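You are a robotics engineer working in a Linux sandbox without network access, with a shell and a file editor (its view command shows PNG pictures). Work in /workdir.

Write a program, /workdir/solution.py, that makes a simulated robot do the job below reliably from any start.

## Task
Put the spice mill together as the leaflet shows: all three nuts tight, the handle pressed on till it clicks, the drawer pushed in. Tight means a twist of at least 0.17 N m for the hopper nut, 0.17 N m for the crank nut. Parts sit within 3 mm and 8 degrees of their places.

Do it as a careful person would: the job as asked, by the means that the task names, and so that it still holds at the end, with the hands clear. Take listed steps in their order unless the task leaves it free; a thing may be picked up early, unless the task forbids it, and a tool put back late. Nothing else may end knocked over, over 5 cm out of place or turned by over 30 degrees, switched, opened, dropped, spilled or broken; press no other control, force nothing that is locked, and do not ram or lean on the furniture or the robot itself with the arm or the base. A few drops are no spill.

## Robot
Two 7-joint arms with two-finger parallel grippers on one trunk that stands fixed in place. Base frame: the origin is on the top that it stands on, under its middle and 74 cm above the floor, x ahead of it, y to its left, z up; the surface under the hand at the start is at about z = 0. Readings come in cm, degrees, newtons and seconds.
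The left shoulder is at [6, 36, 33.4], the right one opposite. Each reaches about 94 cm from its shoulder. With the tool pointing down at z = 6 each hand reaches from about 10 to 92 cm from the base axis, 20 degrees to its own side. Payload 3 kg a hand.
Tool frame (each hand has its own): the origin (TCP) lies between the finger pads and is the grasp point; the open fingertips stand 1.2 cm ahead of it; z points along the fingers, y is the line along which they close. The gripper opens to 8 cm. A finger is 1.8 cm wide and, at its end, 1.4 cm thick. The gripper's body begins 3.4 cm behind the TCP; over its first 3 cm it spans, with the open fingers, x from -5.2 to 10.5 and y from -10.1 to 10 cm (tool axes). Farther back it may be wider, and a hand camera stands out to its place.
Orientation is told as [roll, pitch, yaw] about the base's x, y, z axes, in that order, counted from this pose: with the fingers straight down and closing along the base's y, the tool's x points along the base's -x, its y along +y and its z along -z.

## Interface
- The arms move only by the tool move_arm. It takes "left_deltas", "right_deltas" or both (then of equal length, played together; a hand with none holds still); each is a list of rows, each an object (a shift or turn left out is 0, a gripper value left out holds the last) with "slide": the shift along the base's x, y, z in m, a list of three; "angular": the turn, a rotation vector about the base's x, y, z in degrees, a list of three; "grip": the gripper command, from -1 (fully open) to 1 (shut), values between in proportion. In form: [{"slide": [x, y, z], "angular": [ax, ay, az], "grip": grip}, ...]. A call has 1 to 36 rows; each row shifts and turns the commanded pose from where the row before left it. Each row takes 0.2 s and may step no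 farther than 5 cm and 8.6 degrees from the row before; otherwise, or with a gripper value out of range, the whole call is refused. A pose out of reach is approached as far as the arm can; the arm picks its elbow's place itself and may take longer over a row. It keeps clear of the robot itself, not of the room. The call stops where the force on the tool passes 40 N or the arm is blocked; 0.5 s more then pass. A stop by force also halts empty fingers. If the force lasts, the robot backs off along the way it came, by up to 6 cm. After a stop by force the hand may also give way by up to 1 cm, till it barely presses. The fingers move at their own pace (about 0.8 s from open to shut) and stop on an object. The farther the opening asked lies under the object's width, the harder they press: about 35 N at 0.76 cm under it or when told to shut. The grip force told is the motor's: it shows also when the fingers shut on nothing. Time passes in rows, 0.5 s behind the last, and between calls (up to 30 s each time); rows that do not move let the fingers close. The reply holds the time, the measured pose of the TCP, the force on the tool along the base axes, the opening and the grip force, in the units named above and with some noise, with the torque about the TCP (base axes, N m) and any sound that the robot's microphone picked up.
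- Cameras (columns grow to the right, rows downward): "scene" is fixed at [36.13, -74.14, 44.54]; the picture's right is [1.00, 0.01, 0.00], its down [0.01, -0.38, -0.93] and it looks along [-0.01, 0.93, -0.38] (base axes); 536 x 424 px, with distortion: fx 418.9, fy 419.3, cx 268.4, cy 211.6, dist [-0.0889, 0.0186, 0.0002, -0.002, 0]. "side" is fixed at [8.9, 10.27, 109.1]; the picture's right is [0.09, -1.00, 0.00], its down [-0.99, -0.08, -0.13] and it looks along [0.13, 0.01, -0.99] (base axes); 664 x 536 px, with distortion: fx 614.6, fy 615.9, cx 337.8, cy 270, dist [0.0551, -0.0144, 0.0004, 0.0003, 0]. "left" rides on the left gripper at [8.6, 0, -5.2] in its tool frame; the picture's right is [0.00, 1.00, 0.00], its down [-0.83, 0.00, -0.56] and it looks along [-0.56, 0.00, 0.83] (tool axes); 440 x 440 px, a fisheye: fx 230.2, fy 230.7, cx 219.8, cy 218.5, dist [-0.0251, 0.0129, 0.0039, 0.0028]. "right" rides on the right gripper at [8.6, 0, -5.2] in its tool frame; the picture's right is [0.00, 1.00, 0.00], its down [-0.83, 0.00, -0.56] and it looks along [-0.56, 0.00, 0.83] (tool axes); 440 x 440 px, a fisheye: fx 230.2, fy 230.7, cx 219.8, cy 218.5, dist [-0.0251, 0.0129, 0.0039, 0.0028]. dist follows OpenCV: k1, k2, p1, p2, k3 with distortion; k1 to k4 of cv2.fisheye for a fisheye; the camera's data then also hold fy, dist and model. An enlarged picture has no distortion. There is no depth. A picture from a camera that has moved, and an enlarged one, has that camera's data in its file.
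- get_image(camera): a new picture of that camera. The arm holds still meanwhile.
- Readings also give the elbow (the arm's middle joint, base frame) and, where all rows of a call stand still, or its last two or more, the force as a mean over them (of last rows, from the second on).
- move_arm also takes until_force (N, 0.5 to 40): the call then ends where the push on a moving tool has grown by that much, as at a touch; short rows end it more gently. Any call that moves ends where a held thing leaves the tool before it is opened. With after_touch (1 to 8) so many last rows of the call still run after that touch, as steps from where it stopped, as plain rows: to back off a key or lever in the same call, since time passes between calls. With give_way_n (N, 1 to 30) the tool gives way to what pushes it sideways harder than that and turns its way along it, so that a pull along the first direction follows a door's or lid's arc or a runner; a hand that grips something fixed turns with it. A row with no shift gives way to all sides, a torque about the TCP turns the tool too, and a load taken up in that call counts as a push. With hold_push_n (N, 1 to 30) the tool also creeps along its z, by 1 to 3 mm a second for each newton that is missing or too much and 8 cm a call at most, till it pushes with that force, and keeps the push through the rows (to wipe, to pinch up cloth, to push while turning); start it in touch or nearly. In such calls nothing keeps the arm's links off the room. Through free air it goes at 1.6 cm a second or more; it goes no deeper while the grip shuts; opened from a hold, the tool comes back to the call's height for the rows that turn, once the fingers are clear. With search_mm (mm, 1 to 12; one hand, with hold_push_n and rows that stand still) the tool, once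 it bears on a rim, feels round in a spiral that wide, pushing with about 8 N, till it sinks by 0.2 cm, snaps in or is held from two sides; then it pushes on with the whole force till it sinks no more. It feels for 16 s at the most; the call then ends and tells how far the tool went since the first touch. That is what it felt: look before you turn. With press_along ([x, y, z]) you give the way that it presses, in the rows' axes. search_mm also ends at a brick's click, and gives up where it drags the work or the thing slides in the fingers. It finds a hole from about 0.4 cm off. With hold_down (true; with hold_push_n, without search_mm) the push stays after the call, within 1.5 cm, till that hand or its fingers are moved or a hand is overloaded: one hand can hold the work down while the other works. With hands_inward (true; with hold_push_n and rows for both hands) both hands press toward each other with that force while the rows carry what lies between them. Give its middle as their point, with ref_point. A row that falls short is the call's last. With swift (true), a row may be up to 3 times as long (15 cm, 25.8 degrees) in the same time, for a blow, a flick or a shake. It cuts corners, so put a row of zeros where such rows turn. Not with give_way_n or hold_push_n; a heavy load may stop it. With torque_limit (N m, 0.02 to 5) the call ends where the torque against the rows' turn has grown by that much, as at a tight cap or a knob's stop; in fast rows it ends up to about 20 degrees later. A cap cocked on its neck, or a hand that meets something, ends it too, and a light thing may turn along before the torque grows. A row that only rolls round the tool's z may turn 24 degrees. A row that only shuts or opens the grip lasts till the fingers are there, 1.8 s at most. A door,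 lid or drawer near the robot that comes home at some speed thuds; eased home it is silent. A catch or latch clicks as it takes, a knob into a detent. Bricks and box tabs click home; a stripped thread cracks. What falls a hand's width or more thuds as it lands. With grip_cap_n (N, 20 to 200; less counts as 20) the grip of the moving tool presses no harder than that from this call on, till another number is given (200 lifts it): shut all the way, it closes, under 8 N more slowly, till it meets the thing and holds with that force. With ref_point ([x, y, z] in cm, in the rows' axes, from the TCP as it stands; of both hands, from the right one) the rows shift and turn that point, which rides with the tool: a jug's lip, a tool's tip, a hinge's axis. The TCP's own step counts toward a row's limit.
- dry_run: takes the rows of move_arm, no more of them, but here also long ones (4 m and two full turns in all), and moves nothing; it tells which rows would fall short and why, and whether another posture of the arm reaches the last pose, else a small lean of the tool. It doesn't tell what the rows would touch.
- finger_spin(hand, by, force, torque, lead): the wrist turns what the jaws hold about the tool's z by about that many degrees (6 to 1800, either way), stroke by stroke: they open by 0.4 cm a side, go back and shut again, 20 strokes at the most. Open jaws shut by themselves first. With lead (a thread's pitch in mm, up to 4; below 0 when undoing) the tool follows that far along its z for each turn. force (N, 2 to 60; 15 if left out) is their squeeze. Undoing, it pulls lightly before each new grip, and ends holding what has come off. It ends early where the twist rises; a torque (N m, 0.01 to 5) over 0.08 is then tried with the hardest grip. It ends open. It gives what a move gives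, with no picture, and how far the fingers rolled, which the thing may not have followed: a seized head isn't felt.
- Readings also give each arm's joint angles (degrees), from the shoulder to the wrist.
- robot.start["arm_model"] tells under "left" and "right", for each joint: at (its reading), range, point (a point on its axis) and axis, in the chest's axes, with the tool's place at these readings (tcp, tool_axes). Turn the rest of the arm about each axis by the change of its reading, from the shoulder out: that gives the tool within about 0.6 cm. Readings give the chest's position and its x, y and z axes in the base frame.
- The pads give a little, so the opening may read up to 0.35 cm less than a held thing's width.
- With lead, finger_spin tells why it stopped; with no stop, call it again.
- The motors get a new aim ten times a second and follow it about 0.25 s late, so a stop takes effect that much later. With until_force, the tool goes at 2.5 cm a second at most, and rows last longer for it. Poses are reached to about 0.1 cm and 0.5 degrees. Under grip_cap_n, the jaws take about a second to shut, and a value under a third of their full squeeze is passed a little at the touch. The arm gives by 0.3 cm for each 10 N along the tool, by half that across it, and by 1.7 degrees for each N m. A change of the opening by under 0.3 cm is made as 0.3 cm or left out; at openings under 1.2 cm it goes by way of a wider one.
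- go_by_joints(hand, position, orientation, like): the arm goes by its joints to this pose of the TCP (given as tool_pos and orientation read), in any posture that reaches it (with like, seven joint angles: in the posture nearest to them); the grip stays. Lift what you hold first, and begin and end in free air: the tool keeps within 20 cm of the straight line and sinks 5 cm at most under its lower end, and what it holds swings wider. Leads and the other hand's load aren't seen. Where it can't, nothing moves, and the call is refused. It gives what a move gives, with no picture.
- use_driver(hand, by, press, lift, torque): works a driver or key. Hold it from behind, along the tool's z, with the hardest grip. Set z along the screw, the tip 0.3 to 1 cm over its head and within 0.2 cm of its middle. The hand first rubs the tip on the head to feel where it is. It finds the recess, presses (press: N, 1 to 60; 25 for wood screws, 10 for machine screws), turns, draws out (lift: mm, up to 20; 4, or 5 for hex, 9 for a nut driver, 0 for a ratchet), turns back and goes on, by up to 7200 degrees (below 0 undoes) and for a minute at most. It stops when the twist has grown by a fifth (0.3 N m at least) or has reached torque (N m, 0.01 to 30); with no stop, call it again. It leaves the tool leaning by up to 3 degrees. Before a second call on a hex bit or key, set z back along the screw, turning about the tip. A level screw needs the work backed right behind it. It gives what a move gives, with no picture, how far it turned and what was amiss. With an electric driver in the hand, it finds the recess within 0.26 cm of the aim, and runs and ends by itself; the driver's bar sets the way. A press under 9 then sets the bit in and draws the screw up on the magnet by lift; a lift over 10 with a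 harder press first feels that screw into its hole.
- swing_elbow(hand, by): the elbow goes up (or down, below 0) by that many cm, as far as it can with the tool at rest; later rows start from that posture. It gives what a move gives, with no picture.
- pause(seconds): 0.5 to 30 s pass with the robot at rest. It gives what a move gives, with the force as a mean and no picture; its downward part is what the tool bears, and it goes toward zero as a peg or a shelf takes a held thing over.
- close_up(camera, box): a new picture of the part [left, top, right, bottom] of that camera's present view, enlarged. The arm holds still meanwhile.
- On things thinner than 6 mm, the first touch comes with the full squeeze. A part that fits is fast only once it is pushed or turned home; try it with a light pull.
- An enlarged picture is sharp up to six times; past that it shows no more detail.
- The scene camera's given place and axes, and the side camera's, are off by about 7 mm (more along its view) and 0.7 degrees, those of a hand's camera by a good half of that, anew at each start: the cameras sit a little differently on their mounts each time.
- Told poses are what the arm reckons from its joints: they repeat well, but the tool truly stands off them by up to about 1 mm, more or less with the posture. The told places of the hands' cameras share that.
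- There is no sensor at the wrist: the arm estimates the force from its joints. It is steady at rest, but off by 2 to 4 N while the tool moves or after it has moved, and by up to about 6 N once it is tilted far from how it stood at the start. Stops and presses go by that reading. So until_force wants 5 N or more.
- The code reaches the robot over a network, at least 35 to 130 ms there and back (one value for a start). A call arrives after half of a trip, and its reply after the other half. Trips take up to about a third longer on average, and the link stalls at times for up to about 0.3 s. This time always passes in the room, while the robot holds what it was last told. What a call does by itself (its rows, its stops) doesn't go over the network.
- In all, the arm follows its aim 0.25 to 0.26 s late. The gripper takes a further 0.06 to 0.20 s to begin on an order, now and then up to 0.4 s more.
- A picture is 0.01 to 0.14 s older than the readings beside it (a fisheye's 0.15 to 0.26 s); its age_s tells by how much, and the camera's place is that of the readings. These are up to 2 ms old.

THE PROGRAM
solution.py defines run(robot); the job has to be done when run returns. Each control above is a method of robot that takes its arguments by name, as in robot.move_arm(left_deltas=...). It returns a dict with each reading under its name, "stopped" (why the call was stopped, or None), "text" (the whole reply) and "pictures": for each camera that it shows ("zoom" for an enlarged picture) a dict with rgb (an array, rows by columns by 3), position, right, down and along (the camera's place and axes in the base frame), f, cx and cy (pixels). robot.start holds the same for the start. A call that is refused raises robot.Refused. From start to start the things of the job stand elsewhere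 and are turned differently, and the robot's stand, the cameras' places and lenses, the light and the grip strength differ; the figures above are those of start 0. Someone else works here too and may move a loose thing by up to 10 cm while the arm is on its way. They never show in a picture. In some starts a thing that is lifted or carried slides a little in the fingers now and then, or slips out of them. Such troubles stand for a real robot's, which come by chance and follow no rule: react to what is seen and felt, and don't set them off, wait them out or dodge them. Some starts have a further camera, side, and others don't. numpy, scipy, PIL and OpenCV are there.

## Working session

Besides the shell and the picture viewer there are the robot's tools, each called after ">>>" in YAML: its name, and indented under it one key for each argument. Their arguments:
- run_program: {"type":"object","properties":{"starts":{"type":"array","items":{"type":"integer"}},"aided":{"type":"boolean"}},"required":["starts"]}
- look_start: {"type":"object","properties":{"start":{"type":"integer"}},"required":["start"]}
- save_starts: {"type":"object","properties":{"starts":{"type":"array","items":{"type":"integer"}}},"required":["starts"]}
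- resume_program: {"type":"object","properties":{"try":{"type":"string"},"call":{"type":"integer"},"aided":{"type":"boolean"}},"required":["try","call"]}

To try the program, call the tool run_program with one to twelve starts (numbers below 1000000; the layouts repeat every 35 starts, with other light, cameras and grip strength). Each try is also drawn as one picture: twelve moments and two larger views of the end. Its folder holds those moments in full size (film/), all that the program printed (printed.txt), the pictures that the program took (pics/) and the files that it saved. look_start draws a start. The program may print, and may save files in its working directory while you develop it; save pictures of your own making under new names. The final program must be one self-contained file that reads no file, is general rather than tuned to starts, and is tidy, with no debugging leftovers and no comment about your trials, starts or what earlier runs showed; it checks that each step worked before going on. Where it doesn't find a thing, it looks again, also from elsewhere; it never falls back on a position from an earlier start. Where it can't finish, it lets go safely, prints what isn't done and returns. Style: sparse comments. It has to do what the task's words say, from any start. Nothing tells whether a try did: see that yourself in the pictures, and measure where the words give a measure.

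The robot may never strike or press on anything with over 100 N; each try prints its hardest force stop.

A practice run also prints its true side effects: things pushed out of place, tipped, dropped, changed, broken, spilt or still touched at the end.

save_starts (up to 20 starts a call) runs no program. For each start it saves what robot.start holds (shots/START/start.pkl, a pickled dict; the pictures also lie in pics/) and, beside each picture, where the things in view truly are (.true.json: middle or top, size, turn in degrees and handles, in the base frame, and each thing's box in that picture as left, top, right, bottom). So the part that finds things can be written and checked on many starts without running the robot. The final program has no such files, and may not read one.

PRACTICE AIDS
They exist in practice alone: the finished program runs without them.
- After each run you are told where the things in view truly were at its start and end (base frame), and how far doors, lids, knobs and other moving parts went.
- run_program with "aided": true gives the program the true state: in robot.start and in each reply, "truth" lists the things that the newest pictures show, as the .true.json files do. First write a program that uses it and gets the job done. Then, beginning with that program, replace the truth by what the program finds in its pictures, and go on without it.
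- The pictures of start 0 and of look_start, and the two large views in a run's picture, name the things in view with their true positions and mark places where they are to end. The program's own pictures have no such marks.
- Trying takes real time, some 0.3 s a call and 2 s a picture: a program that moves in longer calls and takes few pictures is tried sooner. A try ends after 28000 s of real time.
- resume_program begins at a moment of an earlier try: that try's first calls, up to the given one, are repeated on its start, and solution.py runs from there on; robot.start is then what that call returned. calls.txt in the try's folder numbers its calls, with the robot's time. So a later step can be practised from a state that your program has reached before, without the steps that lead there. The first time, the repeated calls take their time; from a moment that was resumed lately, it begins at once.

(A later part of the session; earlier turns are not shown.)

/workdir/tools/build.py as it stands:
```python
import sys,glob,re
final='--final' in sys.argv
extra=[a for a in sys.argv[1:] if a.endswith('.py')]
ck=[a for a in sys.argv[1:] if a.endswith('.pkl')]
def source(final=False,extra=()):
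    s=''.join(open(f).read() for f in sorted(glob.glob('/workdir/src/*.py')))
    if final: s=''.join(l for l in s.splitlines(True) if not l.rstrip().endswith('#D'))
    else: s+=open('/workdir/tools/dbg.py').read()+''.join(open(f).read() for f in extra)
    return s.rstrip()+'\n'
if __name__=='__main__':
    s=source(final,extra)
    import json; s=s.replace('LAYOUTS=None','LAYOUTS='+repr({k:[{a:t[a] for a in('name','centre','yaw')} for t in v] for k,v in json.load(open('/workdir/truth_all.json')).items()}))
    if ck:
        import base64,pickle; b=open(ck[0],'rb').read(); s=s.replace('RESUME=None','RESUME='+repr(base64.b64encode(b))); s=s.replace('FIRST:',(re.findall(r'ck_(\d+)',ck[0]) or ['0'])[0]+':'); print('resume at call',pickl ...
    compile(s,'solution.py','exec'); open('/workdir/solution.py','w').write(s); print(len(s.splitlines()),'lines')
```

```bash
cd /workdir; cat src/g_move.py
```

```text
# ---------------------------------------------------------------- picking and placing

AWKWARD = 3.5
Move = collections.namedtuple('Move', 'cost hand grasp width q_from goal q_to')
# How a part is fitted on a base: its seats there, the pitches of the grasp, and the offsets it passes on its way.
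Fitting = collections.namedtuple('Fitting', 'base seats pitches way')


@functools.cache
def grasps(kind, pitches, spare=False):
    """The tool's poses on the part, with its width there, to which the open fingers come without meeting it."""
    found = []
    for (hold, width), pitch in itertools.product(kind.holds + kind.spare * spare, pitches):
        grasp = hold @ at(pitch=pitch) @ DOWN @ at(z=-0.35)
        front = [(x, side * (kind.spread(width) / 2 + y), z) for x in (-0.9, 0, 0.9) for side in (-1, 1)
                 for y, z in ((0.1, 1.2), (0.7, 1.2), (1.35, 1.2), (2.2, -0.7), (2.8, -1.8))]
        front += [(x, y, -3.2) for x in (-2, 0, 2) for y in range(-10, 11)]
        if not kind.mesh.hides(apply(grasp, -80 * Z), apply(grasp, front)).any():
            found.append((grasp, width))
    return found


def off_table(grasp, *poses):
    """The grasp, raised on the part till the fingertips clear the table with the part at each of these poses."""
    for pose in poses:
        T = pose @ grasp
        lowest = T[2, 3] + 1.2 * T[2, 2] - 0.9 * abs(T[2, 0]) - 3 * abs(T[2, 1])
        grasp = inv(pose) @ shifted(T, max(0, 0.2 - lowest) * Z)
    return grasp


def lift_off(part, pose, T):
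    """Where the tool goes from T once it holds the part at this pose: off the mill or out of the holder straight up."""
    if pose[2, 3] > 5:
        return shifted(T, max(17.5 - pose[2, 3], 3) * Z)
    return shifted(T, 5 * Z) if part.kind is SPINDLE else shifted(back(T, 4), Z)


def level(T):
    """Whether the tool at T points downward, with both fingers equally high."""
    return T[2, 2] < -0.2 and abs(T[2, 1]) < 0.15


def reach_for(room, part, pose, grasp):
    """Cost and postures for reaching to the part at this pose and away again, or None."""
    T = pose @ grasp
    if T[2, 2] < -0.2:
        return room.follow([back(T, 6), shifted(T, 0.3 * Z), lift_off(part, pose, T)])


def retreat(T):
    return shifted(back(T, 5), 2 * Z)


def way_in(fitting, seat, grasp):
    poses = [fitting.base.pose @ at(*offset) @ seat @ grasp for offset in fitting.way]
    return poses + [retreat(poses[-1])]


def plan_way_in(room, fitting, seat, grasp):
    """Cost and postures for the way in, or None; looking across the mill at an outlying seat costs more."""
    poses = way_in(fitting, seat, grasp)
    plan = room.follow(poses)
    aside = norm((poses[0] @ CAMERA - fitting.base.pose)[:2, 3]) if norm(seat[:2, 3]) > 6 else np.inf
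    return plan and (plan[0] + max(0, 2 - aside / 6), plan[1])


def plan_fitting(cell, part, pose, fitting):
    """The best way to take the part from this pose straight to the case, or None."""
    moves = []
    for hand in cell.hands:
        rooms, at_seat = {}, {}
        for grasp, width in grasps(part.kind, fitting.pitches):
            room = rooms.setdefault(width, hand.room(part.kind.spread(width), (part,), alone=True))
            grasp = off_table(grasp, pose)
            pick = level(pose @ grasp) and reach_for(room, part, pose, grasp)
            for seat in fitting.seats if pick else ():
                key = (width, *(seat @ grasp).round(2).ravel())
                if key not in at_seat:
                    at_seat[key] = plan_way_in(room, fitting, seat, grasp)
                if at_seat[key]:
                    cost, postures = at_seat[key]
                    cost += pick[0] + norm(pick[1][-1] - postures[0]) / 250 + 1 + grasp[2, 2] + width / 10
                    cost += part.grudge(hand, grasp)
                    moves.append(Move(cost, hand, grasp, width, pick[1][0], seat, postures[0]))
    return min(moves, key=best, default=None)


def plan_delivery(hand, fitting):
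    """The best way to fit the part as it sits in the fingers, or None."""
    part, grasp, width = hand.held, inv(hand.grasp), hand.span
    hand.held = None
    room = hand.room(width + 1, (part,), alone=True)
    hand.held = part
    plans = [(seat, plan_way_in(room, fitting, seat, grasp)) for seat in fitting.seats]
    return min((Move(plan[0] + norm(plan[1][0] - hand.q) / 100, hand, grasp, width, None, seat, plan[1][0])
                for seat, plan in plans if plan), key=best, default=None)


def free_spots(cell, part, reserved=()):
    """A few places on the table with room for the part and a hand."""
    spots = np.array([(x, y, 0) for x in range(16, 50, 2) for y in range(-44, 46, 2)], float)
    room = np.min([block_distance(blk, spots + h * Z) + (3 if blk[0][2, 3] + blk[1][2] < 2.6 else 0)
                   for blk in [*cell.blocks((part,)), *cell.stand, *reserved] for h in (1, 8)], 0) - part.kind.radius
    worth = np.where(room > 4.5, np.minimum(room, 11) - norm(spots - part.middle) / 12, -np.inf)
    for _ in range(5):
        if np.isfinite(worth.max()):
            spot = spots[worth.argmax()]
            yield spot
            worth[norm(spots - spot) < 14] = -np.inf


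def places(cell, part, pose, reserved=()):
    """The rests that are no less upright than this pose, the most upright first, each with spots for it."""
    for rest in sorted(part.kind.rests, key=lambda T: -T[2, 2]):
        if part.kind is SPINDLE and rest[2, 2] > 0.9:
            yield IN_HOLDER, cell.parts['holder'].pose[:3, 3]
        elif rest[2, 2] > pose[2, 2] - 0.3:
            yield from ((rest, spot) for spot in free_spots(cell, part, reserved))


def plan_puts(room, part, grasp, rest, spot):
    for goal in (at(*spot, yaw) @ rest for yaw in range(0, 360, 30)):
        put = reach_for(room, part, goal, grasp)
        if put:
            yield put[0], goal, put[1][-1]


def plan_picks(cell, part, pose):
    """Ways to take the part by any of its holds, as (cost, the grasp's share of it, hand, grasp, width, room)."""
    picks = []
    for hand, (grasp, width) in itertools.product(cell.hands, grasps(part.kind, range(0, 360, 10), True)):
        if level(pose @ grasp):
            room = hand.room(part.kind.spread(width), (part,), alone=True)
            pick = reach_for(room, part, pose, off_table(grasp, pose))
            if pick:
                extra = 1 + (pose @ grasp)[2, 2] + part.grudge(hand, grasp)
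                picks.append((pick[0] + extra, extra, hand, grasp, width, room))
    return sorted(picks, key=best)


def plan_shifts(cell, part, pose, reserved=()):
    """Ways to set the part down elsewhere."""
    picks = plan_picks(cell, part, pose)
    for rest, spot in places(cell, part, pose, reserved):
        moves = []
        usable = [pick for pick in picks if level(rest @ pick[3])]
        for _, extra, hand, grasp, width, room in usable[:8]:
            grasp = off_table(grasp, pose, rest)
            pick = reach_for(room, part, pose, grasp)
            for cost, goal, q in plan_puts(room, part, grasp, rest, spot) if pick else ():
                cost += pick[0] + extra + norm(pick[1][-1] - q) / 250
                moves.append(Move(cost, hand, grasp, width, pick[1][0], goal, q))
        yield from sorted(moves, key=best)[:2]


def plan_shift(cell, part, pose, fitting, depth):
    """A move on the table after which the part can be fitted with at most depth more such moves."""
    plans = []
    for move in itertools.islice(plan_shifts(cell, part, pose), (12, 4, 2)[depth]):
        then = plan_shift(cell, part, move.goal, fitting, depth - 1) if depth else \
            plan_fitting(cell, part, move.goal, fitting)
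        if then:
            plans.append(move._replace(cost=move.cost + then.cost))
        if len(plans) == (1 if depth else 6):
            break
    return min(plans, key=best, default=None)


def take(part, move):
    hand = move.hand
    hand.cell.suspect = part
    park(hand.other)
    part.tried.append((hand, move.grasp))
    hand.grip(part.kind.spread(move.width))
    hand.travel(move.q_from, back(part.pose @ move.grasp, 6))
    sight(hand, part)
    T = part.pose @ move.grasp
    if hand.touch(T, 0.4, 12):
        part.tried += 4 * part.tried[-1:]
    else:
        hand.settle(T)
    if norm((hand.pose - T)[:3, 3]) > 0.7:
        raise Failed(f'the fingers do not get to the {part.kind.name}')
    hand.grip(0)
    log('gripped', brief(hand.cell.state, hand.name))  #D
    if not -0.45 < hand.width - move.width < 0.3:
        hand.grip(part.kind.spread(move.width))
        raise Failed(f'the fingers missed the {part.kind.name}')
    hand.held, hand.grasp, hand.span = part, inv(hand.pose) @ part.pose, hand.width
    hand.grasp[1, 3] = inv(move.grasp)[1, 3]
    hand.way_out = [lift_off(part, part.pose, hand.pose)]
    hand.back_out()
    hand.cell.squeeze = 0.0
    inspect(hand)


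def let_go(hand, pose, width, away):
    """Leaves the held part at this pose and takes the open hand away from it."""
    hand.held.pose, hand.held = pose, None
    hand.grip(min(width, 8))
    hand.way_out = [away]
    hand.back_out()


def put(hand, goal, q):
    part = hand.held
    hand.travel(q, lift_off(part, goal, goal @ inv(hand.grasp)))
    inspect(hand)
    T = goal @ inv(hand.grasp)
    if not hand.touch(shifted(T, Z), 0.5, 10):
        hand.touch(shifted(T, -0.1 * Z), 0.2, 6)
    log('put', brief(hand.cell.state, hand.name))  #D
    let_go(hand, goal, part.kind.spread(hand.span), back(hand.pose, 6))


def hanging(part, grasp, height=1.8, pitch=0, roll=0):
    """The part's pose over the origin with the tool leaning so, at this height or as low as the part lets it."""
    pose = at(z=height, pitch=pitch, roll=roll) @ DOWN @ inv(grasp)
    lowest = apply(pose, part.mesh.points)[:, 2].min()
    return shifted(pose, max(0, 0.2 - lowest) * Z - apply(pose, part.kind.middle) * (1, 1, 0))


def set_down(hand, reserved=()):
    """Puts the held part on the table, to be taken anew; where it has no rest, as it hangs."""
    park(hand.other)
    part, hand.held = hand.held, None
    room, grasp = hand.room(part.kind.spread(hand.span), (part,)), inv(hand.grasp)
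    hand.held = part
    anyhow = [(hanging(part, grasp), spot) for spot in free_spots(hand.cell, part, reserved)]
    for rest, spot in (*places(hand.cell, part, DOWN, reserved), *anyhow):
        plans = list(plan_puts(room, part, off_table(grasp, rest), rest, spot))
        if plans:
            put(hand, *min(plans, key=lambda plan: plan[0] + norm(plan[2] - hand.q) / 100)[1:])
            if any(rest is pose for pose, _ in anyhow):
                raise Failed(f'the {part.kind.name} had to be put down as it hung')
            return
    raise Failed(f'no place to put the {part.kind.name} down')


def steady(move):
    """Whether the held part still sits in the fingers as the move has it."""
    return alike(inv(move.hand.grasp), move.grasp, 0.8, 10)


def shift_part(part, move, reserved=()):
    log('shift', part.kind.name, move.hand.name, round(move.cost, 2), fmt(part.pose @ move.grasp @ DOWN), fmt(move.goal))  #D
    take(part, move)
    if steady(move):
        put(move.hand, move.goal, move.q_to)
    else:
        set_down(move.hand, reserved)


def put_aside(cell, part, reserved):
    """Takes a loose part out of the reserved blocks; tells whether there was a way."""
    move = min(itertools.islice(plan_shifts(cell, part, part.pose, reserved), 6), key=best, default=None)
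    if move:
        shift_part(part, move, reserved)
    return bool(move)


def plan_push(cell, part, reserved):
    """The best way to push the part toward open table with shut fingers, as (cost, hand, poses, posture), or None."""
    things, plans = cell.blocks((part,)) + cell.stand, []
    rooms = [(hand, hand.room(0, (part,), alone=True)) for hand in cell.hands]
    middle = part.middle * (1, 1, 0) + 0.5 * Z

    def crowding(point):
        return np.log(sum(np.exp(-block_distance(blk, point + 3 * Z) / 3) for blk in (*things, *reserved)))

    for direction, length in itertools.product(range(0, 360, 30), (6, 4)):
        way = about(2, direction) @ X
        if gap(things, part.points + np.linspace(2, length, 4)[:, None, None] * way) < 0.3:
            continue
        gain = crowding(middle) - crowding(middle + length * way)
        in_reach = bool(plan_picks(cell, part, shifted(part.pose, length * way)))
        if gain < -0.5 * (not reserved) and not in_reach:
            continue
        behind = next(middle - s * way for s in np.arange(2, 12, 0.3) if gap(part.blocks, middle[None] - s * way) > 2)
        cost = norm(behind - middle) / 2 - 2 * gain - 3 * in_reach - length / 2
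        for (hand, room), yaw, pitch in itertools.product(rooms, range(0, 360, 45), (0, -20, -32, 25, 45)):
            start = at(*behind[:2], 1.75, direction + yaw, pitch) @ DOWN
            end = shifted(start, (length + 1) * way)
            poses = [back(start, 5), start, end, shifted(back(end, 5), -way)]
            plan = room.follow(poses)
            if plan:
                plans.append((cost + plan[0] + yaw % 90 / 30, hand, poses, plan[1][0]))
    return min(plans, key=best, default=None)


def push_out(cell, part, reserved=()):
    """Pushes a part that no hand can take; tells whether there was a way."""
    plan = part.kind is not SPINDLE and part.pose[2, 3] < 5 and plan_push(cell, part, reserved)
    if not plan:
        return False
    _, hand, (above, start, end, away), q = plan
    log('push', part.kind.name, hand.name, fmt(start @ DOWN), fmt(end @ DOWN))  #D
    cell.suspect = part
    park(hand.other)
    hand.grip(0)
    hand.travel(q, above)
    if not hand.touch(start, 0.5, 10):
        hand.touch(end, 0.4, 12)
        part.pose = shifted(part.pose, (hand.pose - start)[:3, 3] * (0.85, 0.85, 0))
    hand.way_out = [shifted(away, (hand.pose - end)[:3, 3])]
    hand.back_out()
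    find_again(cell)
    return True


def tip_over(cell, part):
    """Lets a tumbled part go in a lean from which it falls nearer to upright, if a hand can."""
    options = []
    for cost, _, hand, grasp, width, room in plan_picks(cell, part, part.pose):
        grasp = off_table(grasp, part.pose)
        for lean in ((1.8, 50, 0), (1.8, -25, 0), (5, 0, 45), (5, 0, -45)):
            leant = hanging(part, grasp, *lean)
            lands = part.mesh.toppled(leant[2, :3])[2]
            if lands > part.pose[2, 2] + 0.4:
                options.append((cost / 10 - 2 * round(lands) - leant[2, 2], hand, grasp, width, room, leant))
    spots = [*free_spots(cell, part), part.middle * (1, 1, 0)]
    for (_, hand, grasp, width, room, leant), spot in itertools.product(sorted(options, key=best)[:8], spots):
        puts = list(plan_puts(room, part, grasp, leant, spot))
        if puts:
            cost, goal, q = min(puts, key=best)
            log('tip', part.kind.name, hand.name, fmt(goal))  #D
            shift_part(part, Move(cost, hand, grasp, width, reach_for(room, part, part.pose, grasp)[1][0], goal, q))
            raise Failed(f'the {part.kind.name} had to be tipped over')


def pick_up(cell, part, fitting):
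    """Takes the part and returns the move that fits it, or else shifts it or a neighbour so that there will be one."""
    move = plan_fitting(cell, part, part.pose, fitting)
    reserved = [post(8, 0, 5, *part.middle[:2])]
    if not move and part.pose[2, 2] < min(part.rests[0][2, 2] - 0.4, 0.6):
        tip_over(cell, part)
        if put_aside(cell, part, reserved):
            return None
    shifts = (plan_shift(cell, part, part.pose, fitting, depth) for depth in range(1 if move else 3))
    shift = None if move and move.cost < AWKWARD else next(filter(None, shifts), None)
    if move and not (shift and shift.cost < move.cost):
        log('fit plan', part.kind.name, move.hand.name, round(move.cost, 2), move.width, fmt(move.grasp @ DOWN))  #D
        take(part, move)
        return move
    if shift:
        return shift_part(part, shift)
    movable = [other for other in cell.loose if other is not part and other.kind is not SPINDLE and len(other.tried) < 2]
    neighbours = sorted(((gap(other.blocks, part.points), other) for other in movable), key=best)
    if not any(put_aside(cell, other, reserved) for away, other in neighbours if away < 12) and not push_out(cell, part):
        # In a narrow gap, the margin round the gripper's body is given up bit by bit.
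        if cell.squeeze > 1:
            raise Failed(f'no way to take the {part.kind.name}')
        cell.squeeze += 0.4
        log('squeeze', cell.squeeze)  #D


def fetch(cell, part, fitting):
    """Brings the part before its seat, setting it down on the way if it needs another grasp."""
    for _ in range(8):
        hand = next((hand for hand in cell.hands if hand.held is part), None)
        move = plan_delivery(hand, fitting) if hand else pick_up(cell, part, fitting)
        if move and steady(move):
            park(move.hand.other)
            move.hand.travel(move.q_to, way_in(fitting, move.goal, move.grasp)[0])
            return move
        if hand:
            set_down(hand)
    raise Failed(f'no way to bring the {part.kind.name} to its place')


def line_up(move, base, offset):
    """Holds the part at this offset from its seat, going by pictures of both; returns the tool's pose at the seat."""
    hand, name = move.hand, move.hand.held.kind.name
    for reach in (0.8, 0.4):
        log('showing', showing(hand, base, hand.pose))  #D
        if showing(hand, base, hand.pose) > 0.1 and hand.held.kind is not DRAWER:
            sight(hand, base, reach)
        elif reach > 0.5:
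            peek(hand, base)
        if not inspect(hand):
            raise Failed(f'the {name} is not seen well in the fingers')
        if not steady(move):
            raise Failed(f'the {name} has shifted in the fingers')
        hand.settle(base.pose @ at(*offset) @ move.goal @ inv(hand.grasp))
    hand.way_out.append(hand.pose)
    log('aligned', brief(hand.cell.state, hand.name))  #D
    return base.pose @ move.goal @ inv(hand.grasp)


def feel_in(hand, T, slack):
    """Lowers the held part till the tool is at T, feeling round where it bears on a rim."""
    hand.touch(shifted(T, -0.15 * Z), 0.15, 6)
    log('lowered', (hand.pose - T)[:3, 3].round(2), brief(hand.cell.state, hand.name))  #D
    for width in (3, 4):
        if (hand.pose - T)[2, 3] > slack:
            hand.play([{}] * 5, hold_push_n=8, search_mm=width, press_along=[0, 0, -1])
            log('felt', (hand.pose - T)[:3, 3].round(2), brief(hand.cell.state, hand.name))  #D
    if (hand.pose - T)[2, 3] > slack:
        raise Failed(f'the {hand.held.kind.name} does not go in')


def peck_in(hand, T, way, offsets, slack):
    """Advances the held part this way till the tool is at T; where it meets a rim, it backs off and tries beside."""
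    before = (hand.pose - T)[:3, 3] @ way * way
    for offset in offsets:
        goal = shifted(T, offset)
        hand.settle(shifted(goal, before))
        hand.touch(shifted(goal, 0.15 * way), 0.09, 6)
        log('pecked', np.round(offset, 2), round((T - hand.pose)[:3, 3] @ way, 2), brief(hand.cell.state, hand.name))  #D
        if (T - hand.pose)[:3, 3] @ way < slack:
            return goal
        hand.line(shifted(goal, before))
    raise Failed(f'the {hand.held.kind.name} does not go in')
```

```bash
cd /workdir; python3 tools/build.py
```

```text
2619 lines
```

>>> run_program:
  starts: [127,131,134,136,137,105,106,108,116,120]

```text
start 127: the program ran to its end; ended at 1932 s after 1233 calls; force stops 0; side effects: none; picture: runs/062_start127/film.png
truly, at the start (base frame, cm): spice mill case middle [35.8, 0.6, 5.3], turned -96.0 degrees; burr spindle middle [35.0, 19.5, 6.2], turned -122.0 degrees; burr ring middle [26.4, 16.7, 1.2], turned -24.0 degrees; mill hopper middle [13.5, 9.2, 2.3], turned 63.0 degrees; spindle collar middle [49.9, 15.6, 0.6], turned -59.0 degrees; mill crank middle [30.2, -18.2, 1.2], turned 119.0 degrees; mill drawer middle [45.1, -18.8, 1.9], turned -100.0 degrees; hopper nut middle [47.7, -0.7, 0.7], turned -90.0 degrees; hopper nut middle [48.7, -32.6, 0.7], turned 19.0 degrees; crank nut middle [22.1, -7.7, 1.0], turned -137.0 degrees; crank handle middle [5.0, -11.5, 1.3], turned -83.0 degrees; spindle holder middle [35.0, 19.5, 0.9], turned -122.0 degrees; mill leaflet middle [63.9, -6.8, 13.3], turned -88.0 degrees
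truly, at the end (base frame, cm): spice mill case middle [35.6, 0.6, 5.3], turned -95.0 degrees; burr spindle middle [35.5, 0.6, 10.8], turned 75.0 degrees; burr ring middle [35.6, 0.6, 8.2], turned -95.0 degrees; mill hopper middle [35.5, 0.6, 10.9], turned 85.0 degrees; spindle collar middle [35.5, 0.5, 13.7], turned -127.0 degrees; mill crank middle [35.2, -3.1, 15.5], turned -95.0 degrees; mill drawer middle [33.4, 0.7, 2.9], turned -95.0 degrees; hopper nut middle [36.2, 7.8, 9.7], turned -136.0 degrees; hopper nut middle [34.9, -6.5, 9.7], turned 32.0 degrees; crank nut middle [35.5, 0.5, 16.1], turned 142.0 degrees; crank handle middle [34.9, -6.7, 16.8], turned 51.0 degrees
trying again: the burr ring slipped out of the fingers
trying again: the handle is not where it was
trying again: the handle is not where it was
trying again: the handle is not where it was
trying again: the handle is not where it was
trying again: the handle is not where it was
trying again: the handle is not where it was
trying again: the handle is not where it was
trying again: the handle is not where it was
trying again: the handle is not where it was
the spice mill is together

start 131: the program ran to its end; ended at 1504 s after 1070 calls; force stops 0; side effects: none; picture: runs/062_start131/film.png
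truly, at the start (base frame, cm): spice mill case middle [36.0, 17.6, 5.3], turned -90.0 degrees; burr spindle middle [39.2, 33.5, 6.2], turned -92.0 degrees; burr ring middle [47.4, 28.7, 1.2], turned -37.0 degrees; mill hopper middle [21.9, 39.8, 2.3], turned -21.0 degrees; spindle collar middle [12.7, 53.4, 0.6], turned -87.0 degrees; mill crank middle [18.2, 11.8, 1.2], turned 59.0 degrees; mill drawer middle [38.6, -6.4, 1.9], turned 91.0 degrees; hopper nut middle [23.6, 4.0, 0.7], turned 53.0 degrees; hopper nut middle [10.2, -18.2, 0.7], turned -152.0 degrees; crank nut middle [26.8, -28.2, 1.0], turned -170.0 degrees; crank handle middle [20.0, -1.6, 1.3], turned 147.0 degrees; mill leaflet middle [62.9, 16.6, 13.3], turned -90.0 degrees; spindle holder middle [39.2, 33.5, 0.9], turned -92.0 degrees
truly, at the end (base frame, cm): spice mill case middle [35.7, 17.6, 5.3], turned -91.0 degrees; burr spindle middle [35.7, 17.5, 10.8], turned 171.0 degrees; burr ring middle [35.7, 17.5, 8.2], turned -31.0 degrees; mill hopper middle [35.8, 17.5, 10.9], turned 89.0 degrees; spindle collar middle [35.7, 17.5, 13.7], turned -92.0 degrees; mill crank middle [35.8, 13.8, 15.5], turned -90.0 degrees; mill drawer middle [33.5, 17.7, 2.9], turned -91.0 degrees; hopper nut middle [35.5, 10.4, 9.7], turned 38.0 degrees; hopper nut middle [35.8, 24.8, 9.7], turned -59.0 degrees; crank nut middle [35.8, 17.4, 16.1], turned -74.0 degrees; crank handle middle [35.8, 10.2, 16.8], turned -54.0 degrees
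trying again: the hopper nut is not where it was
the spice mill is together

start 134: the program ran to its end; ended at 1992 s after 1364 calls; force stops 0; side effects: none; picture: runs/062_start134/film.png
truly, at the start (base frame, cm): spice mill case middle [17.3, 18.0, 5.3], turned -120.0 degrees; burr spindle middle [30.7, 36.7, 6.2], turned -84.0 degrees; burr ring middle [38.1, 28.4, 1.2], turned -89.0 degrees; mill hopper middle [25.8, 51.9, 2.3], turned 54.0 degrees; spindle collar middle [35.2, 23.0, 0.6], turned -78.0 degrees; mill crank middle [26.8, -19.3, 1.2], turned -62.0 degrees; mill drawer middle [40.4, -0.3, 1.9], turned -100.0 degrees; hopper nut middle [21.4, -6.2, 0.7], turned -102.0 degrees; hopper nut middle [32.9, 10.1, 0.7], turned 152.0 degrees; crank nut middle [15.2, -23.8, 1.0], turned -84.0 degrees; crank handle middle [51.0, -9.9, 1.3], turned -111.0 degrees; mill leaflet middle [64.0, 16.3, 13.3], turned -89.0 degrees; spindle holder middle [30.7, 36.7, 0.9], turned -84.0 degrees
truly, at the end (base frame, cm): spice mill case middle [32.7, 6.4, 5.3], turned -123.0 degrees; burr spindle middle [32.8, 6.4, 10.8], turned -132.0 degrees; burr ring middle [32.7, 6.4, 8.2], turned -123.0 degrees; mill hopper middle [32.8, 6.4, 10.9], turned -123.0 degrees; spindle collar middle [32.8, 6.4, 13.7], turned -171.0 degrees; mill crank middle [30.8, 3.4, 15.5], turned -124.0 degrees; mill drawer middle [31.0, 7.7, 2.9], turned -123.0 degrees; hopper nut middle [28.8, 0.4, 9.7], turned -133.0 degrees; hopper nut middle [36.7, 12.5, 9.8], turned 147.0 degrees; crank nut middle [32.7, 6.3, 16.1], turned -27.0 degrees; crank handle middle [28.8, 0.4, 16.8], turned -22.0 degrees
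trying again: the drawer is not where it was
trying again: the right hand did not get there: out of reach
trying again: the right hand did not get there: out of reach
trying again: the right hand did not get there: out of reach
trying again: the right hand did not get there: out of reach
trying again: the right hand did not get there: out of reach
trying again: the right hand did not get there: out of reach
the spice mill is together

start 136: the program ran to its end; ended at 1450 s after 1030 calls; force stops 0; side effects: none; picture: runs/062_start136/film.png
truly, at the start (base frame, cm): spice mill case middle [35.0, -13.4, 5.3], turned -90.0 degrees; burr spindle middle [39.8, 7.1, 6.2], turned -107.0 degrees; burr ring middle [25.2, 14.3, 1.2], turned -77.0 degrees; mill hopper middle [16.7, -3.8, 2.3], turned -106.0 degrees; spindle collar middle [14.4, 19.3, 0.6], turned 118.0 degrees; mill crank middle [25.3, -36.9, 1.2], turned 5.0 degrees; mill drawer middle [43.7, -51.1, 1.9], turned 152.0 degrees; hopper nut middle [27.1, 1.7, 0.7], turned -180.0 degrees; hopper nut middle [27.7, -52.1, 0.7], turned 154.0 degrees; crank nut middle [38.3, -29.4, 1.0], turned 84.0 degrees; crank handle middle [22.9, -61.7, 1.3], turned -85.0 degrees; mill leaflet middle [62.1, -19.7, 13.3], turned -88.0 degrees; spindle holder middle [39.8, 7.1, 0.9], turned -107.0 degrees
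truly, at the end (base frame, cm): spice mill case middle [35.0, -13.3, 5.3], turned -90.0 degrees; burr spindle middle [34.9, -13.3, 10.8], turned 172.0 degrees; burr ring middle [34.9, -13.4, 8.2], turned -30.0 degrees; mill hopper middle [34.9, -13.3, 10.9], turned -90.0 degrees; spindle collar middle [34.9, -13.4, 13.7], turned 0.0 degrees; mill crank middle [35.0, -17.0, 15.5], turned -89.0 degrees; mill drawer middle [32.8, -13.2, 2.9], turned -90.0 degrees; hopper nut middle [35.0, -20.5, 9.7], turned 162.0 degrees; hopper nut middle [35.0, -6.1, 9.7], turned -165.0 degrees; crank nut middle [34.9, -13.4, 16.1], turned 159.0 degrees; crank handle middle [35.1, -20.6, 16.8], turned -40.0 degrees
trying again: the hopper nut slipped out of the fingers
the spice mill is together

start 137: the program ran to its end; ended at 1323 s after 954 calls; force stops 0; side effects: none; picture: runs/062_start137/film.png
truly, at the start (base frame, cm): spice mill case middle [39.1, -4.8, 5.3], turned 15.0 degrees; burr spindle middle [37.2, 16.9, 6.2], turned -68.0 degrees; burr ring middle [25.4, 39.6, 1.2], turned 132.0 degrees; mill hopper middle [20.6, 22.9, 2.3], turned 146.0 degrees; spindle collar middle [38.6, 7.4, 0.6], turned -132.0 degrees; mill crank middle [25.3, -39.5, 1.2], turned -177.0 degrees; mill drawer middle [45.6, -33.7, 1.9], turned 175.0 degrees; hopper nut middle [17.4, 4.8, 0.7], turned -88.0 degrees; hopper nut middle [28.0, 11.7, 0.7], turned -46.0 degrees; crank nut middle [23.8, -2.0, 1.0], turned 28.0 degrees; crank handle middle [47.4, -24.7, 1.3], turned -176.0 degrees; spindle holder middle [37.2, 16.9, 0.9], turned -68.0 degrees; mill leaflet middle [62.5, -14.1, 13.3], turned -90.0 degrees
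truly, at the end (base frame, cm): spice mill case middle [38.9, -4.7, 5.3], turned 15.0 degrees; burr spindle middle [38.9, -4.7, 10.8], turned 4.0 degrees; burr ring middle [38.9, -4.8, 8.2], turned 135.0 degrees; mill hopper middle [38.9, -4.8, 10.9], turned -165.0 degrees; spindle collar middle [38.9, -4.7, 13.7], turned 129.0 degrees; mill crank middle [42.4, -3.9, 15.5], turned 13.0 degrees; mill drawer middle [39.4, -6.8, 2.9], turned 15.0 degrees; hopper nut middle [32.0, -6.6, 9.7], turned -137.0 degrees; hopper nut middle [45.9, -2.9, 9.7], turned -100.0 degrees; crank nut middle [38.9, -4.7, 16.1], turned -103.0 degrees; crank handle middle [45.9, -3.1, 16.9], turned 53.0 degrees
the spice mill is together

start 105: the program ran to its end; ended at 1410 s after 1038 calls; force stops 0; side effects: none; picture: runs/062_start105/film.png
truly, at the start (base frame, cm): spice mill case middle [34.4, 10.7, 5.3], turned -88.0 degrees; burr spindle middle [41.6, 27.1, 6.2], turned -83.0 degrees; burr ring middle [16.7, 17.1, 1.2], turned -110.0 degrees; mill hopper middle [22.7, 42.0, 2.3], turned 69.0 degrees; spindle collar middle [47.8, 11.7, 0.6], turned -104.0 degrees; mill crank middle [46.0, -20.5, 1.2], turned -106.0 degrees; mill drawer middle [40.5, -8.6, 1.9], turned -89.0 degrees; hopper nut middle [20.6, -10.0, 0.7], turned -23.0 degrees; hopper nut middle [46.5, 0.2, 0.7], turned -53.0 degrees; crank nut middle [8.8, -17.2, 1.0], turned -4.0 degrees; crank handle middle [24.1, -18.5, 1.3], turned 155.0 degrees; mill leaflet middle [62.6, -0.7, 13.3], turned -86.0 degrees; spindle holder middle [41.6, 27.1, 0.9], turned -83.0 degrees
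truly, at the end (base frame, cm): spice mill case middle [34.0, 10.6, 5.3], turned -89.0 degrees; burr spindle middle [34.0, 10.6, 10.8], turned -96.0 degrees; burr ring middle [34.1, 10.6, 8.2], turned -149.0 degrees; mill hopper middle [34.0, 10.7, 10.9], turned 92.0 degrees; spindle collar middle [34.0, 10.6, 13.7], turned 178.0 degrees; mill crank middle [34.1, 7.0, 15.5], turned -89.0 degrees; mill drawer middle [31.9, 10.5, 2.9], turned -89.0 degrees; hopper nut middle [34.2, 3.4, 9.7], turned -77.0 degrees; hopper nut middle [33.9, 17.8, 9.8], turned 15.0 degrees; crank nut middle [34.0, 10.6, 16.1], turned -156.0 degrees; crank handle middle [34.2, 3.4, 16.9], turned -86.0 degrees
the spice mill is together

start 106: the program ran to its end; ended at 1673 s after 1198 calls; force stops 0; side effects: none; picture: runs/062_start106/film.png
truly, at the start (base frame, cm): spice mill case middle [23.2, 7.5, 5.3], turned -50.0 degrees; burr spindle middle [42.9, 13.8, 6.2], turned -77.0 degrees; burr ring middle [49.3, 39.6, 1.2], turned 159.0 degrees; mill hopper middle [23.8, 29.2, 2.3], turned -39.0 degrees; spindle collar middle [27.0, 51.5, 0.6], turned 7.0 degrees; mill crank middle [25.2, -16.4, 1.2], turned -59.0 degrees; mill drawer middle [43.4, -7.2, 1.9], turned -70.0 degrees; hopper nut middle [24.4, -30.1, 0.7], turned 153.0 degrees; hopper nut middle [41.9, 5.6, 0.7], turned 92.0 degrees; crank nut middle [12.6, -8.8, 1.0], turned 35.0 degrees; crank handle middle [15.1, -19.5, 1.3], turned -97.0 degrees; mill leaflet middle [64.1, 8.0, 13.3], turned -91.0 degrees; spindle holder middle [42.9, 13.8, 0.9], turned -77.0 degrees
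truly, at the end (base frame, cm): spice mill case middle [30.8, -0.7, 5.3], turned -52.0 degrees; burr spindle middle [30.8, -0.7, 10.8], turned -60.0 degrees; burr ring middle [30.8, -0.7, 8.2], turned 68.0 degrees; mill hopper middle [30.8, -0.7, 10.9], turned -53.0 degrees; spindle collar middle [30.8, -0.7, 13.7], turned -133.0 degrees; mill crank middle [33.0, -3.6, 15.5], turned -54.0 degrees; mill drawer middle [29.0, -1.9, 2.9], turned -52.0 degrees; hopper nut middle [35.1, -6.4, 9.7], turned 119.0 degrees; hopper nut middle [26.4, 5.0, 9.7], turned 132.0 degrees; crank nut middle [30.8, -0.7, 16.1], turned -146.0 degrees; crank handle middle [35.1, -6.5, 16.8], turned -47.0 degrees
trying again: the crank slipped out of the fingers
trying again: the crank is not where it was
the spice mill is together

start 108: the program ran to its end; ended at 1668 s after 1182 calls; force stops 19, the hardest at 40 N; side effects: none; picture: runs/062_start108/film.png
truly, at the start (base frame, cm): spice mill case middle [18.9, 2.8, 5.3], turned 75.0 degrees; burr spindle middle [48.2, 19.4, 6.2], turned -78.0 degrees; burr ring middle [41.9, 2.1, 1.2], turned -160.0 degrees; mill hopper middle [24.8, 43.8, 2.3], turned -104.0 degrees; spindle collar middle [31.3, 19.4, 0.6], turned -54.0 degrees; mill crank middle [5.3, -11.5, 1.2], turned -70.0 degrees; mill drawer middle [31.4, -18.2, 1.9], turned 3.0 degrees; hopper nut middle [31.7, 13.2, 0.7], turned 16.0 degrees; hopper nut middle [43.5, 10.1, 0.7], turned -13.0 degrees; crank nut middle [40.2, -24.0, 1.0], turned -168.0 degrees; crank handle middle [33.9, -1.0, 1.3], turned -168.0 degrees; mill leaflet middle [63.9, 7.8, 13.3], turned -92.0 degrees; spindle holder middle [48.2, 19.4, 0.9], turned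 -78.0 degrees
truly, at the end (base frame, cm): spice mill case middle [26.5, 3.4, 5.3], turned 77.0 degrees; burr spindle middle [26.5, 3.5, 10.8], turned -22.0 degrees; burr ring middle [26.6, 3.4, 8.2], turned -163.0 degrees; mill hopper middle [26.5, 3.4, 10.9], turned -103.0 degrees; spindle collar middle [26.5, 3.5, 13.7], turned -92.0 degrees; mill crank middle [27.3, 7.0, 15.5], turned 76.0 degrees; mill drawer middle [28.6, 2.9, 2.9], turned 77.0 degrees; hopper nut middle [28.1, 10.5, 9.7], turned -10.0 degrees; hopper nut middle [24.9, -3.6, 9.7], turned -16.0 degrees; crank nut middle [26.5, 3.5, 16.1], turned 94.0 degrees; crank handle middle [28.2, 10.5, 16.8], turned 28.0 degrees
trying again: the hopper does not go in
the spice mill is together

start 116: the program ran to its end; ended at 1788 s after 1186 calls; force stops 12, the hardest at 40 N; side effects: none; picture: runs/062_start116/film.png
truly, at the start (base frame, cm): spice mill case middle [26.7, -1.1, 5.3], turned -65.0 degrees; burr spindle middle [42.1, 4.6, 6.2], turned -112.0 degrees; burr ring middle [48.3, 38.7, 1.2], turned 135.0 degrees; mill hopper middle [21.9, 24.7, 2.3], turned -165.0 degrees; spindle collar middle [34.5, 19.2, 0.6], turned -85.0 degrees; mill crank middle [44.5, -6.0, 1.2], turned -72.0 degrees; mill drawer middle [41.6, -23.2, 1.9], turned 165.0 degrees; hopper nut middle [30.6, -23.9, 0.7], turned 6.0 degrees; hopper nut middle [20.0, -23.2, 0.7], turned 82.0 degrees; crank nut middle [34.0, -36.8, 1.0], turned -74.0 degrees; crank handle middle [26.5, -36.8, 1.3], turned -161.0 degrees; mill leaflet middle [60.2, -2.8, 13.3], turned -91.0 degrees; spindle holder middle [42.1, 4.6, 0.9], turned -112.0 degrees
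truly, at the end (base frame, cm): spice mill case middle [32.3, -6.9, 5.3], turned -64.0 degrees; burr spindle middle [32.3, -6.9, 10.8], turned -161.0 degrees; burr ring middle [32.4, -6.9, 8.2], turned 56.0 degrees; mill hopper middle [32.3, -6.9, 10.9], turned 116.0 degrees; spindle collar middle [32.3, -6.9, 13.7], turned -175.0 degrees; mill crank middle [33.8, -10.2, 15.5], turned -66.0 degrees; mill drawer middle [30.4, -7.9, 2.9], turned -64.0 degrees; hopper nut middle [29.2, -0.4, 9.7], turned 0.0 degrees; hopper nut middle [35.5, -13.4, 9.7], turned 16.0 degrees; crank nut middle [32.3, -6.9, 16.1], turned 121.0 degrees; crank handle middle [35.3, -13.4, 16.9], turned -56.0 degrees
trying again: the drawer is not where it was
trying again: the handle is not where it was
trying again: the handle is not where it was
the spice mill is together

start 120: the program ran to its end; ended at 1548 s after 1045 calls; force stops 0; side effects: none; picture: runs/062_start120/film.png
truly, at the start (base frame, cm): spice mill case middle [42.3, 4.1, 5.3], turned 93.0 degrees; burr spindle middle [40.2, 28.4, 6.2], turned -70.0 degrees; burr ring middle [34.0, 39.8, 1.2], turned -30.0 degrees; mill hopper middle [10.6, 19.2, 2.3], turned -146.0 degrees; spindle collar middle [47.5, 25.6, 0.6], turned -49.0 degrees; mill crank middle [27.8, 1.7, 1.2], turned 53.0 degrees; mill drawer middle [38.5, -25.8, 1.9], turned 107.0 degrees; hopper nut middle [41.3, -14.3, 0.7], turned -156.0 degrees; hopper nut middle [44.4, -9.8, 0.7], turned 7.0 degrees; crank nut middle [22.5, -29.6, 1.0], turned 7.0 degrees; crank handle middle [30.0, -36.5, 1.3], turned -177.0 degrees; mill leaflet middle [62.3, 8.3, 13.3], turned -89.0 degrees; spindle holder middle [40.2, 28.4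, 0.9], turned -70.0 degrees
truly, at the end (base frame, cm): spice mill case middle [30.9, 2.0, 5.3], turned 93.0 degrees; burr spindle middle [30.8, 2.0, 10.8], turned 82.0 degrees; burr ring middle [30.8, 2.0, 8.2], turned -87.0 degrees; mill hopper middle [30.8, 2.0, 10.9], turned 93.0 degrees; spindle collar middle [30.8, 2.0, 13.7], turned -80.0 degrees; mill crank middle [30.7, 5.7, 15.5], turned 92.0 degrees; mill drawer middle [33.0, 2.0, 2.9], turned 93.0 degrees; hopper nut middle [30.5, 9.2, 9.7], turned -177.0 degrees; hopper nut middle [31.2, -5.2, 9.7], turned -7.0 degrees; crank nut middle [30.8, 2.1, 16.1], turned -119.0 degrees; crank handle middle [30.5, 9.3, 16.8], turned 25.0 degrees
trying again: the hopper nut is not where it was
trying again: the fingers do not get to the hopper nut
trying again: the crank slipped out of the fingers
the spice mill is together
```

```bash
cd /workdir; cat tools/lg.sh; sed -n '/STEP handle pressed on/,/CHECKPOINT 11/p' runs/062_start127/log.txt | cut -c1-210 | head -70
```

```text
#!/bin/bash
# usage: lg.sh run_dir [from-step-regex]  : compact log
grep -v -e '] stroke' -e CHECKPOINT -e 'changed by as much' -e '] aligned' -e 'inspect.* 0\.[6-9]' -e 'sight.* 0\.[6-9][0-9]* \[' $1/log.txt | sed -n "/${2:-.}/,\$p" | sed 's/  */ /g; s/ M\[[^]]*\]//; s/\[ /[/g' | cut -c1-${3:-190}
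[1194s #821] STEP handle pressed on
[1194s #821] shift handle left 4.7 [  5.16 -11.88   1.67] ypr[96.9 -4.   0. ] [ 24.49 -23.13   1.48] ypr[ 150.   86. -180.]
[1212s #827] sight handle 0.73 [ 4.77 -9.67  1.48] ypr[  97.4   86.  -180. ] moved [-0.01 -0.13  0.08] ypr[ 0.   0.  -0.5]
[1220s #833] gripped pos[5.1, -11.97, 1.66] o[0.0, -4.1, 97.4] F[0.6, 0.4, -1.7] M[0.04, 0.15, 0.12] w2.46 g40.8
[1223s #836] inspect handle 0.66 change [-0.07 -0.   -0.01] ypr[0. 0. 0.] 
[1229s #840] inspect handle 0.66 change [-0.01  0.01 -0.03] ypr[1.7 1.2 0.1] 
[1234s #843] put pos[26.55, -24.32, 1.62] o[0.2, -5.2, 151.8] F[-0.1, 0.7, 0.9] M[0.11, 0.18, 0.21] w2.46 g41.0
[1237s #845] fit plan handle left 2.89 2.6 [-0.35  0.    2.42] ypr[180.  70.   0.]
[1241s #849] sight handle 0.34 [ 24.5  -23.79   1.48] ypr[ 148.9   86.  -180. ] moved [-0.02 -0.56  0.34] ypr[0.1 0.  1.1]
[1241s #849] FAILED the handle is not where it was
[1255s #859] found case 0.69 0.7 True [1.   0.44 1.  ]  [36.  1.]
[1261s #863] found handle 0.59 0.54 True [1.   0.95 1.  ]  [ 24. -23.]
[1266s #866] crank 0.75 [ 0.07  0.07 -0.06] ypr[-1.8 -1.5  1.3]
[1266s #866] fit plan handle left 3.31 2.6 [-0.35 -0.    2.42] ypr[180.  70.   0.]
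[1278s #872] sight handle 0.34 [ 24.43 -23.76   1.48] ypr[ 149.4   86.  -180. ] moved [-0.04 -0.11  0.51] ypr[ 0.   0.  -0.2]
[1278s #872] FAILED the handle is not where it was
[1292s #882] found case 0.68 0.7 True [1.   0.44 1.  ]  [36.  1.]
[1298s #886] found handle 0.59 0.56 True [1.   0.95 1.  ]  [ 24. -23.]
[1303s #889] crank 0.75 [0.05 0.02 0.01] ypr[-0.8 -0.5  1.1]
[1303s #889] fit plan handle left 3.7 2.6 [-0.35 -0.    2.42] ypr[180.  70.   0.]
[1327s #895] sight handle 0.35 [ 24.49 -23.77   1.48] ypr[ 149.2   86.  -180. ] moved [-0.04 -0.1   0.57] ypr[0.  0.  0.2]
[1327s #895] FAILED the handle is not where it was
[1339s #905] found case 0.69 0.7 True [1.   0.44 1.  ]  [36.  1.]
[1345s #909] found handle 0.59 0.55 True [1.   0.95 1.  ]  [ 24. -23.]
[1350s #912] crank 0.76 [ 0.18  0.03 -0.02] ypr[-0.5 -0.1  0.8]
[1350s #912] fit plan handle left 4.09 2.6 [-0.35 -0.    2.42] ypr[180.  70.   0.]
[1374s #918] sight handle 0.35 [ 24.5  -23.78   1.48] ypr[ 149.5   86.  -180. ] moved [-0.04 -0.11  0.56] ypr[ 0.   0.  -0.2]
[1374s #918] FAILED the handle is not where it was
[1387s #928] found case 0.67 0.7 True [1.   0.44 1.  ]  [36.  1.]
[1393s #932] found handle 0.59 0.55 True [1.   0.94 1.  ]  [ 24. -23.]
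[1398s #935] crank 0.75 [ 0.12  0.03 -0.02] ypr[-0.7 -0.4  0.8]
[1398s #935] fit plan handle left 4.5 2.6 [-0.35 -0.    2.42] ypr[180.  70.   0.]
[1424s #941] sight handle 0.36 [ 24.47 -23.78   1.48] ypr[ 149.2   86.  -180. ] moved [-0.04 -0.1   0.53] ypr[0.  0.  0.2]
[1424s #941] FAILED the handle is not where it was
[1438s #951] found case 0.69 0.7 True [1.   0.44 1.  ]  [36.  1.]
[1443s #955] found handle 0.61 0.54 True [1.   0.94 1.  ]  [ 24. -23.]
[1448s #958] crank 0.75 [ 0.07  0.05 -0.09] ypr[-1.5 -1.3  1.4]
[1448s #958] fit plan handle left 4.9 2.6 [-0.35 -0.    2.42] ypr[180.  70.   0.]
[1473s #964] sight handle 0.36 [ 24.5  -23.77   1.48] ypr[ 149.1   86.  -180. ] moved [-0.04 -0.09  0.58] ypr[0.  0.  0.2]
[1473s #964] FAILED the handle is not where it was
[1486s #974] found case 0.69 0.7 True [1.   0.45 1.  ]  [36.  1.]
[1492s #978] found handle 0.61 0.56 True [1.   0.95 1.  ]  [ 24. -23.]
[1497s #981] crank 0.75 [ 0.14  0.   -0.03] ypr[-0.7 -0.5  1. ]
[1497s #981] shift handle right 5.07 [ 26.22 -24.67   1.7 ] ypr[149.4 -34.    0. ] [ 26. -24.   0.] ypr[180.   0.   0.]
[1523s #987] sight handle 0.3 [ 24.57 -23.81   1.48] ypr[148.5  86.  180. ] moved [-0.04 -0.1   0.63] ypr[0.1 0.  0.9]
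[1523s #987] FAILED the handle is not where it was
[1536s #997] found case 0.73 0.76 True [1.   0.41 1.  ]  [36.  1.]
[1541s #1001] found handle 0.6 0.49 True [1.   0.96 1.  ]  [ 24. -23.]
[1541s #1002] found handle 0.6 0.51 True [1.   0.96 1.  ]  [ 24. -23.]
[1548s #1005] crank 0.77 [ 0.16  0.03 -0.01] ypr[-0.1  0.3  1.5]
[1548s #1005] fit plan handle left 5.29 2.6 [-0.35  0.    2.42] ypr[180.  70.   0.]
[1572s #1010] sight handle 0.34 [ 24.5  -23.77   1.48] ypr[149.6  86.  180. ] moved [-0.04 -0.08  0.63] ypr[0.  0.  0.1]
[1572s #1010] FAILED the handle is not where it was
[1585s #1020] found case 0.68 0.72 True [1.   0.44 1.  ]  [36.  1.]
[1592s #1024] found handle 0.62 0.53 True [1.   0.95 1.  ]  [ 24. -23.]
[1597s #1027] crank 0.74 [ 0.17  0.03 -0.04] ypr[-0.4  0.   1. ]
[1597s #1027] shift handle right 5.35 [ 26.21 -24.69   1.7 ] ypr[149.3 -34.    0. ] [ 26. -24.   0.] ypr[180.   0.   0.]
[1622s #1033] sight handle 0.28 [ 24.59 -23.83   1.48] ypr[ 148.3   86.  -180. ] moved [-0.05 -0.08  0.66] ypr[0.1 0.  1. ]
[1622s #1033] FAILED the handle is not where it was
[1636s #1043] found case 0.75 0.75 True [1.   0.41 1.  ]  [36.  1.]
[1641s #1047] found handle 0.59 0.5 True [1.   0.96 1.  ]  [ 24. -23.]
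[1641s #1048] found handle 0.59 0.51 True [1.   0.95 1.  ]  [ 24. -23.]
[1647s #1051] crank 0.76 [ 0.23 -0.01  0.03] ypr[1.  2.  1.7]
[1647s #1051] shift handle right 5.42 [ 26.24 -24.67   1.63] ypr[-30.3  54.    0. ] [ 16. -14.   0.] ypr[180.   0.   0.]
[1671s #1056] sight handle 0.46 [ 24.18 -23.56   1.48] ypr[150.4  86.  180. ] moved [-0.02 -0.08  0.24] ypr[ 0.   0.  -0.7]
[1681s #1063] gripped pos[26.43, -24.79, 1.63] o[-0.3, 53.9, -29.7] F[1.8, 0.6, 1.2] M[-0.17, 0.04, 0.15] w2.44 g41.1
[1684s #1066] inspect handle 0.6 change [0.04 0.04 0.14] ypr[ 1.7 -9.1 -1. ] 
[1689s #1068] REFUSED right it found no way there; nothing moved [-29.6   9.8  48.6 159.2  13.   67.3 -59.7] [ -65.1   27.2   99.6  164.6   -0.7   51.8 -136. ] [ -7.8 -38.1  -6.1 123.3  -3.9  94.7 -13. ]
[1695s #1072] REFUSED right it found no way there; nothing moved [ -21.1  -14.6   67.8  161.2   43.2   67.  -170.6] [ -30.6   20.2   67.8  163.     9.8   41.1 -148. ] [ -7.8 -38.1  -6.1 123.3  -3.9  94.7 -13. ]
[1700s #1078] inspect handle 0.66 change [ 0.12  0.03 -0.04] ypr[0. 0. 0.] 
```

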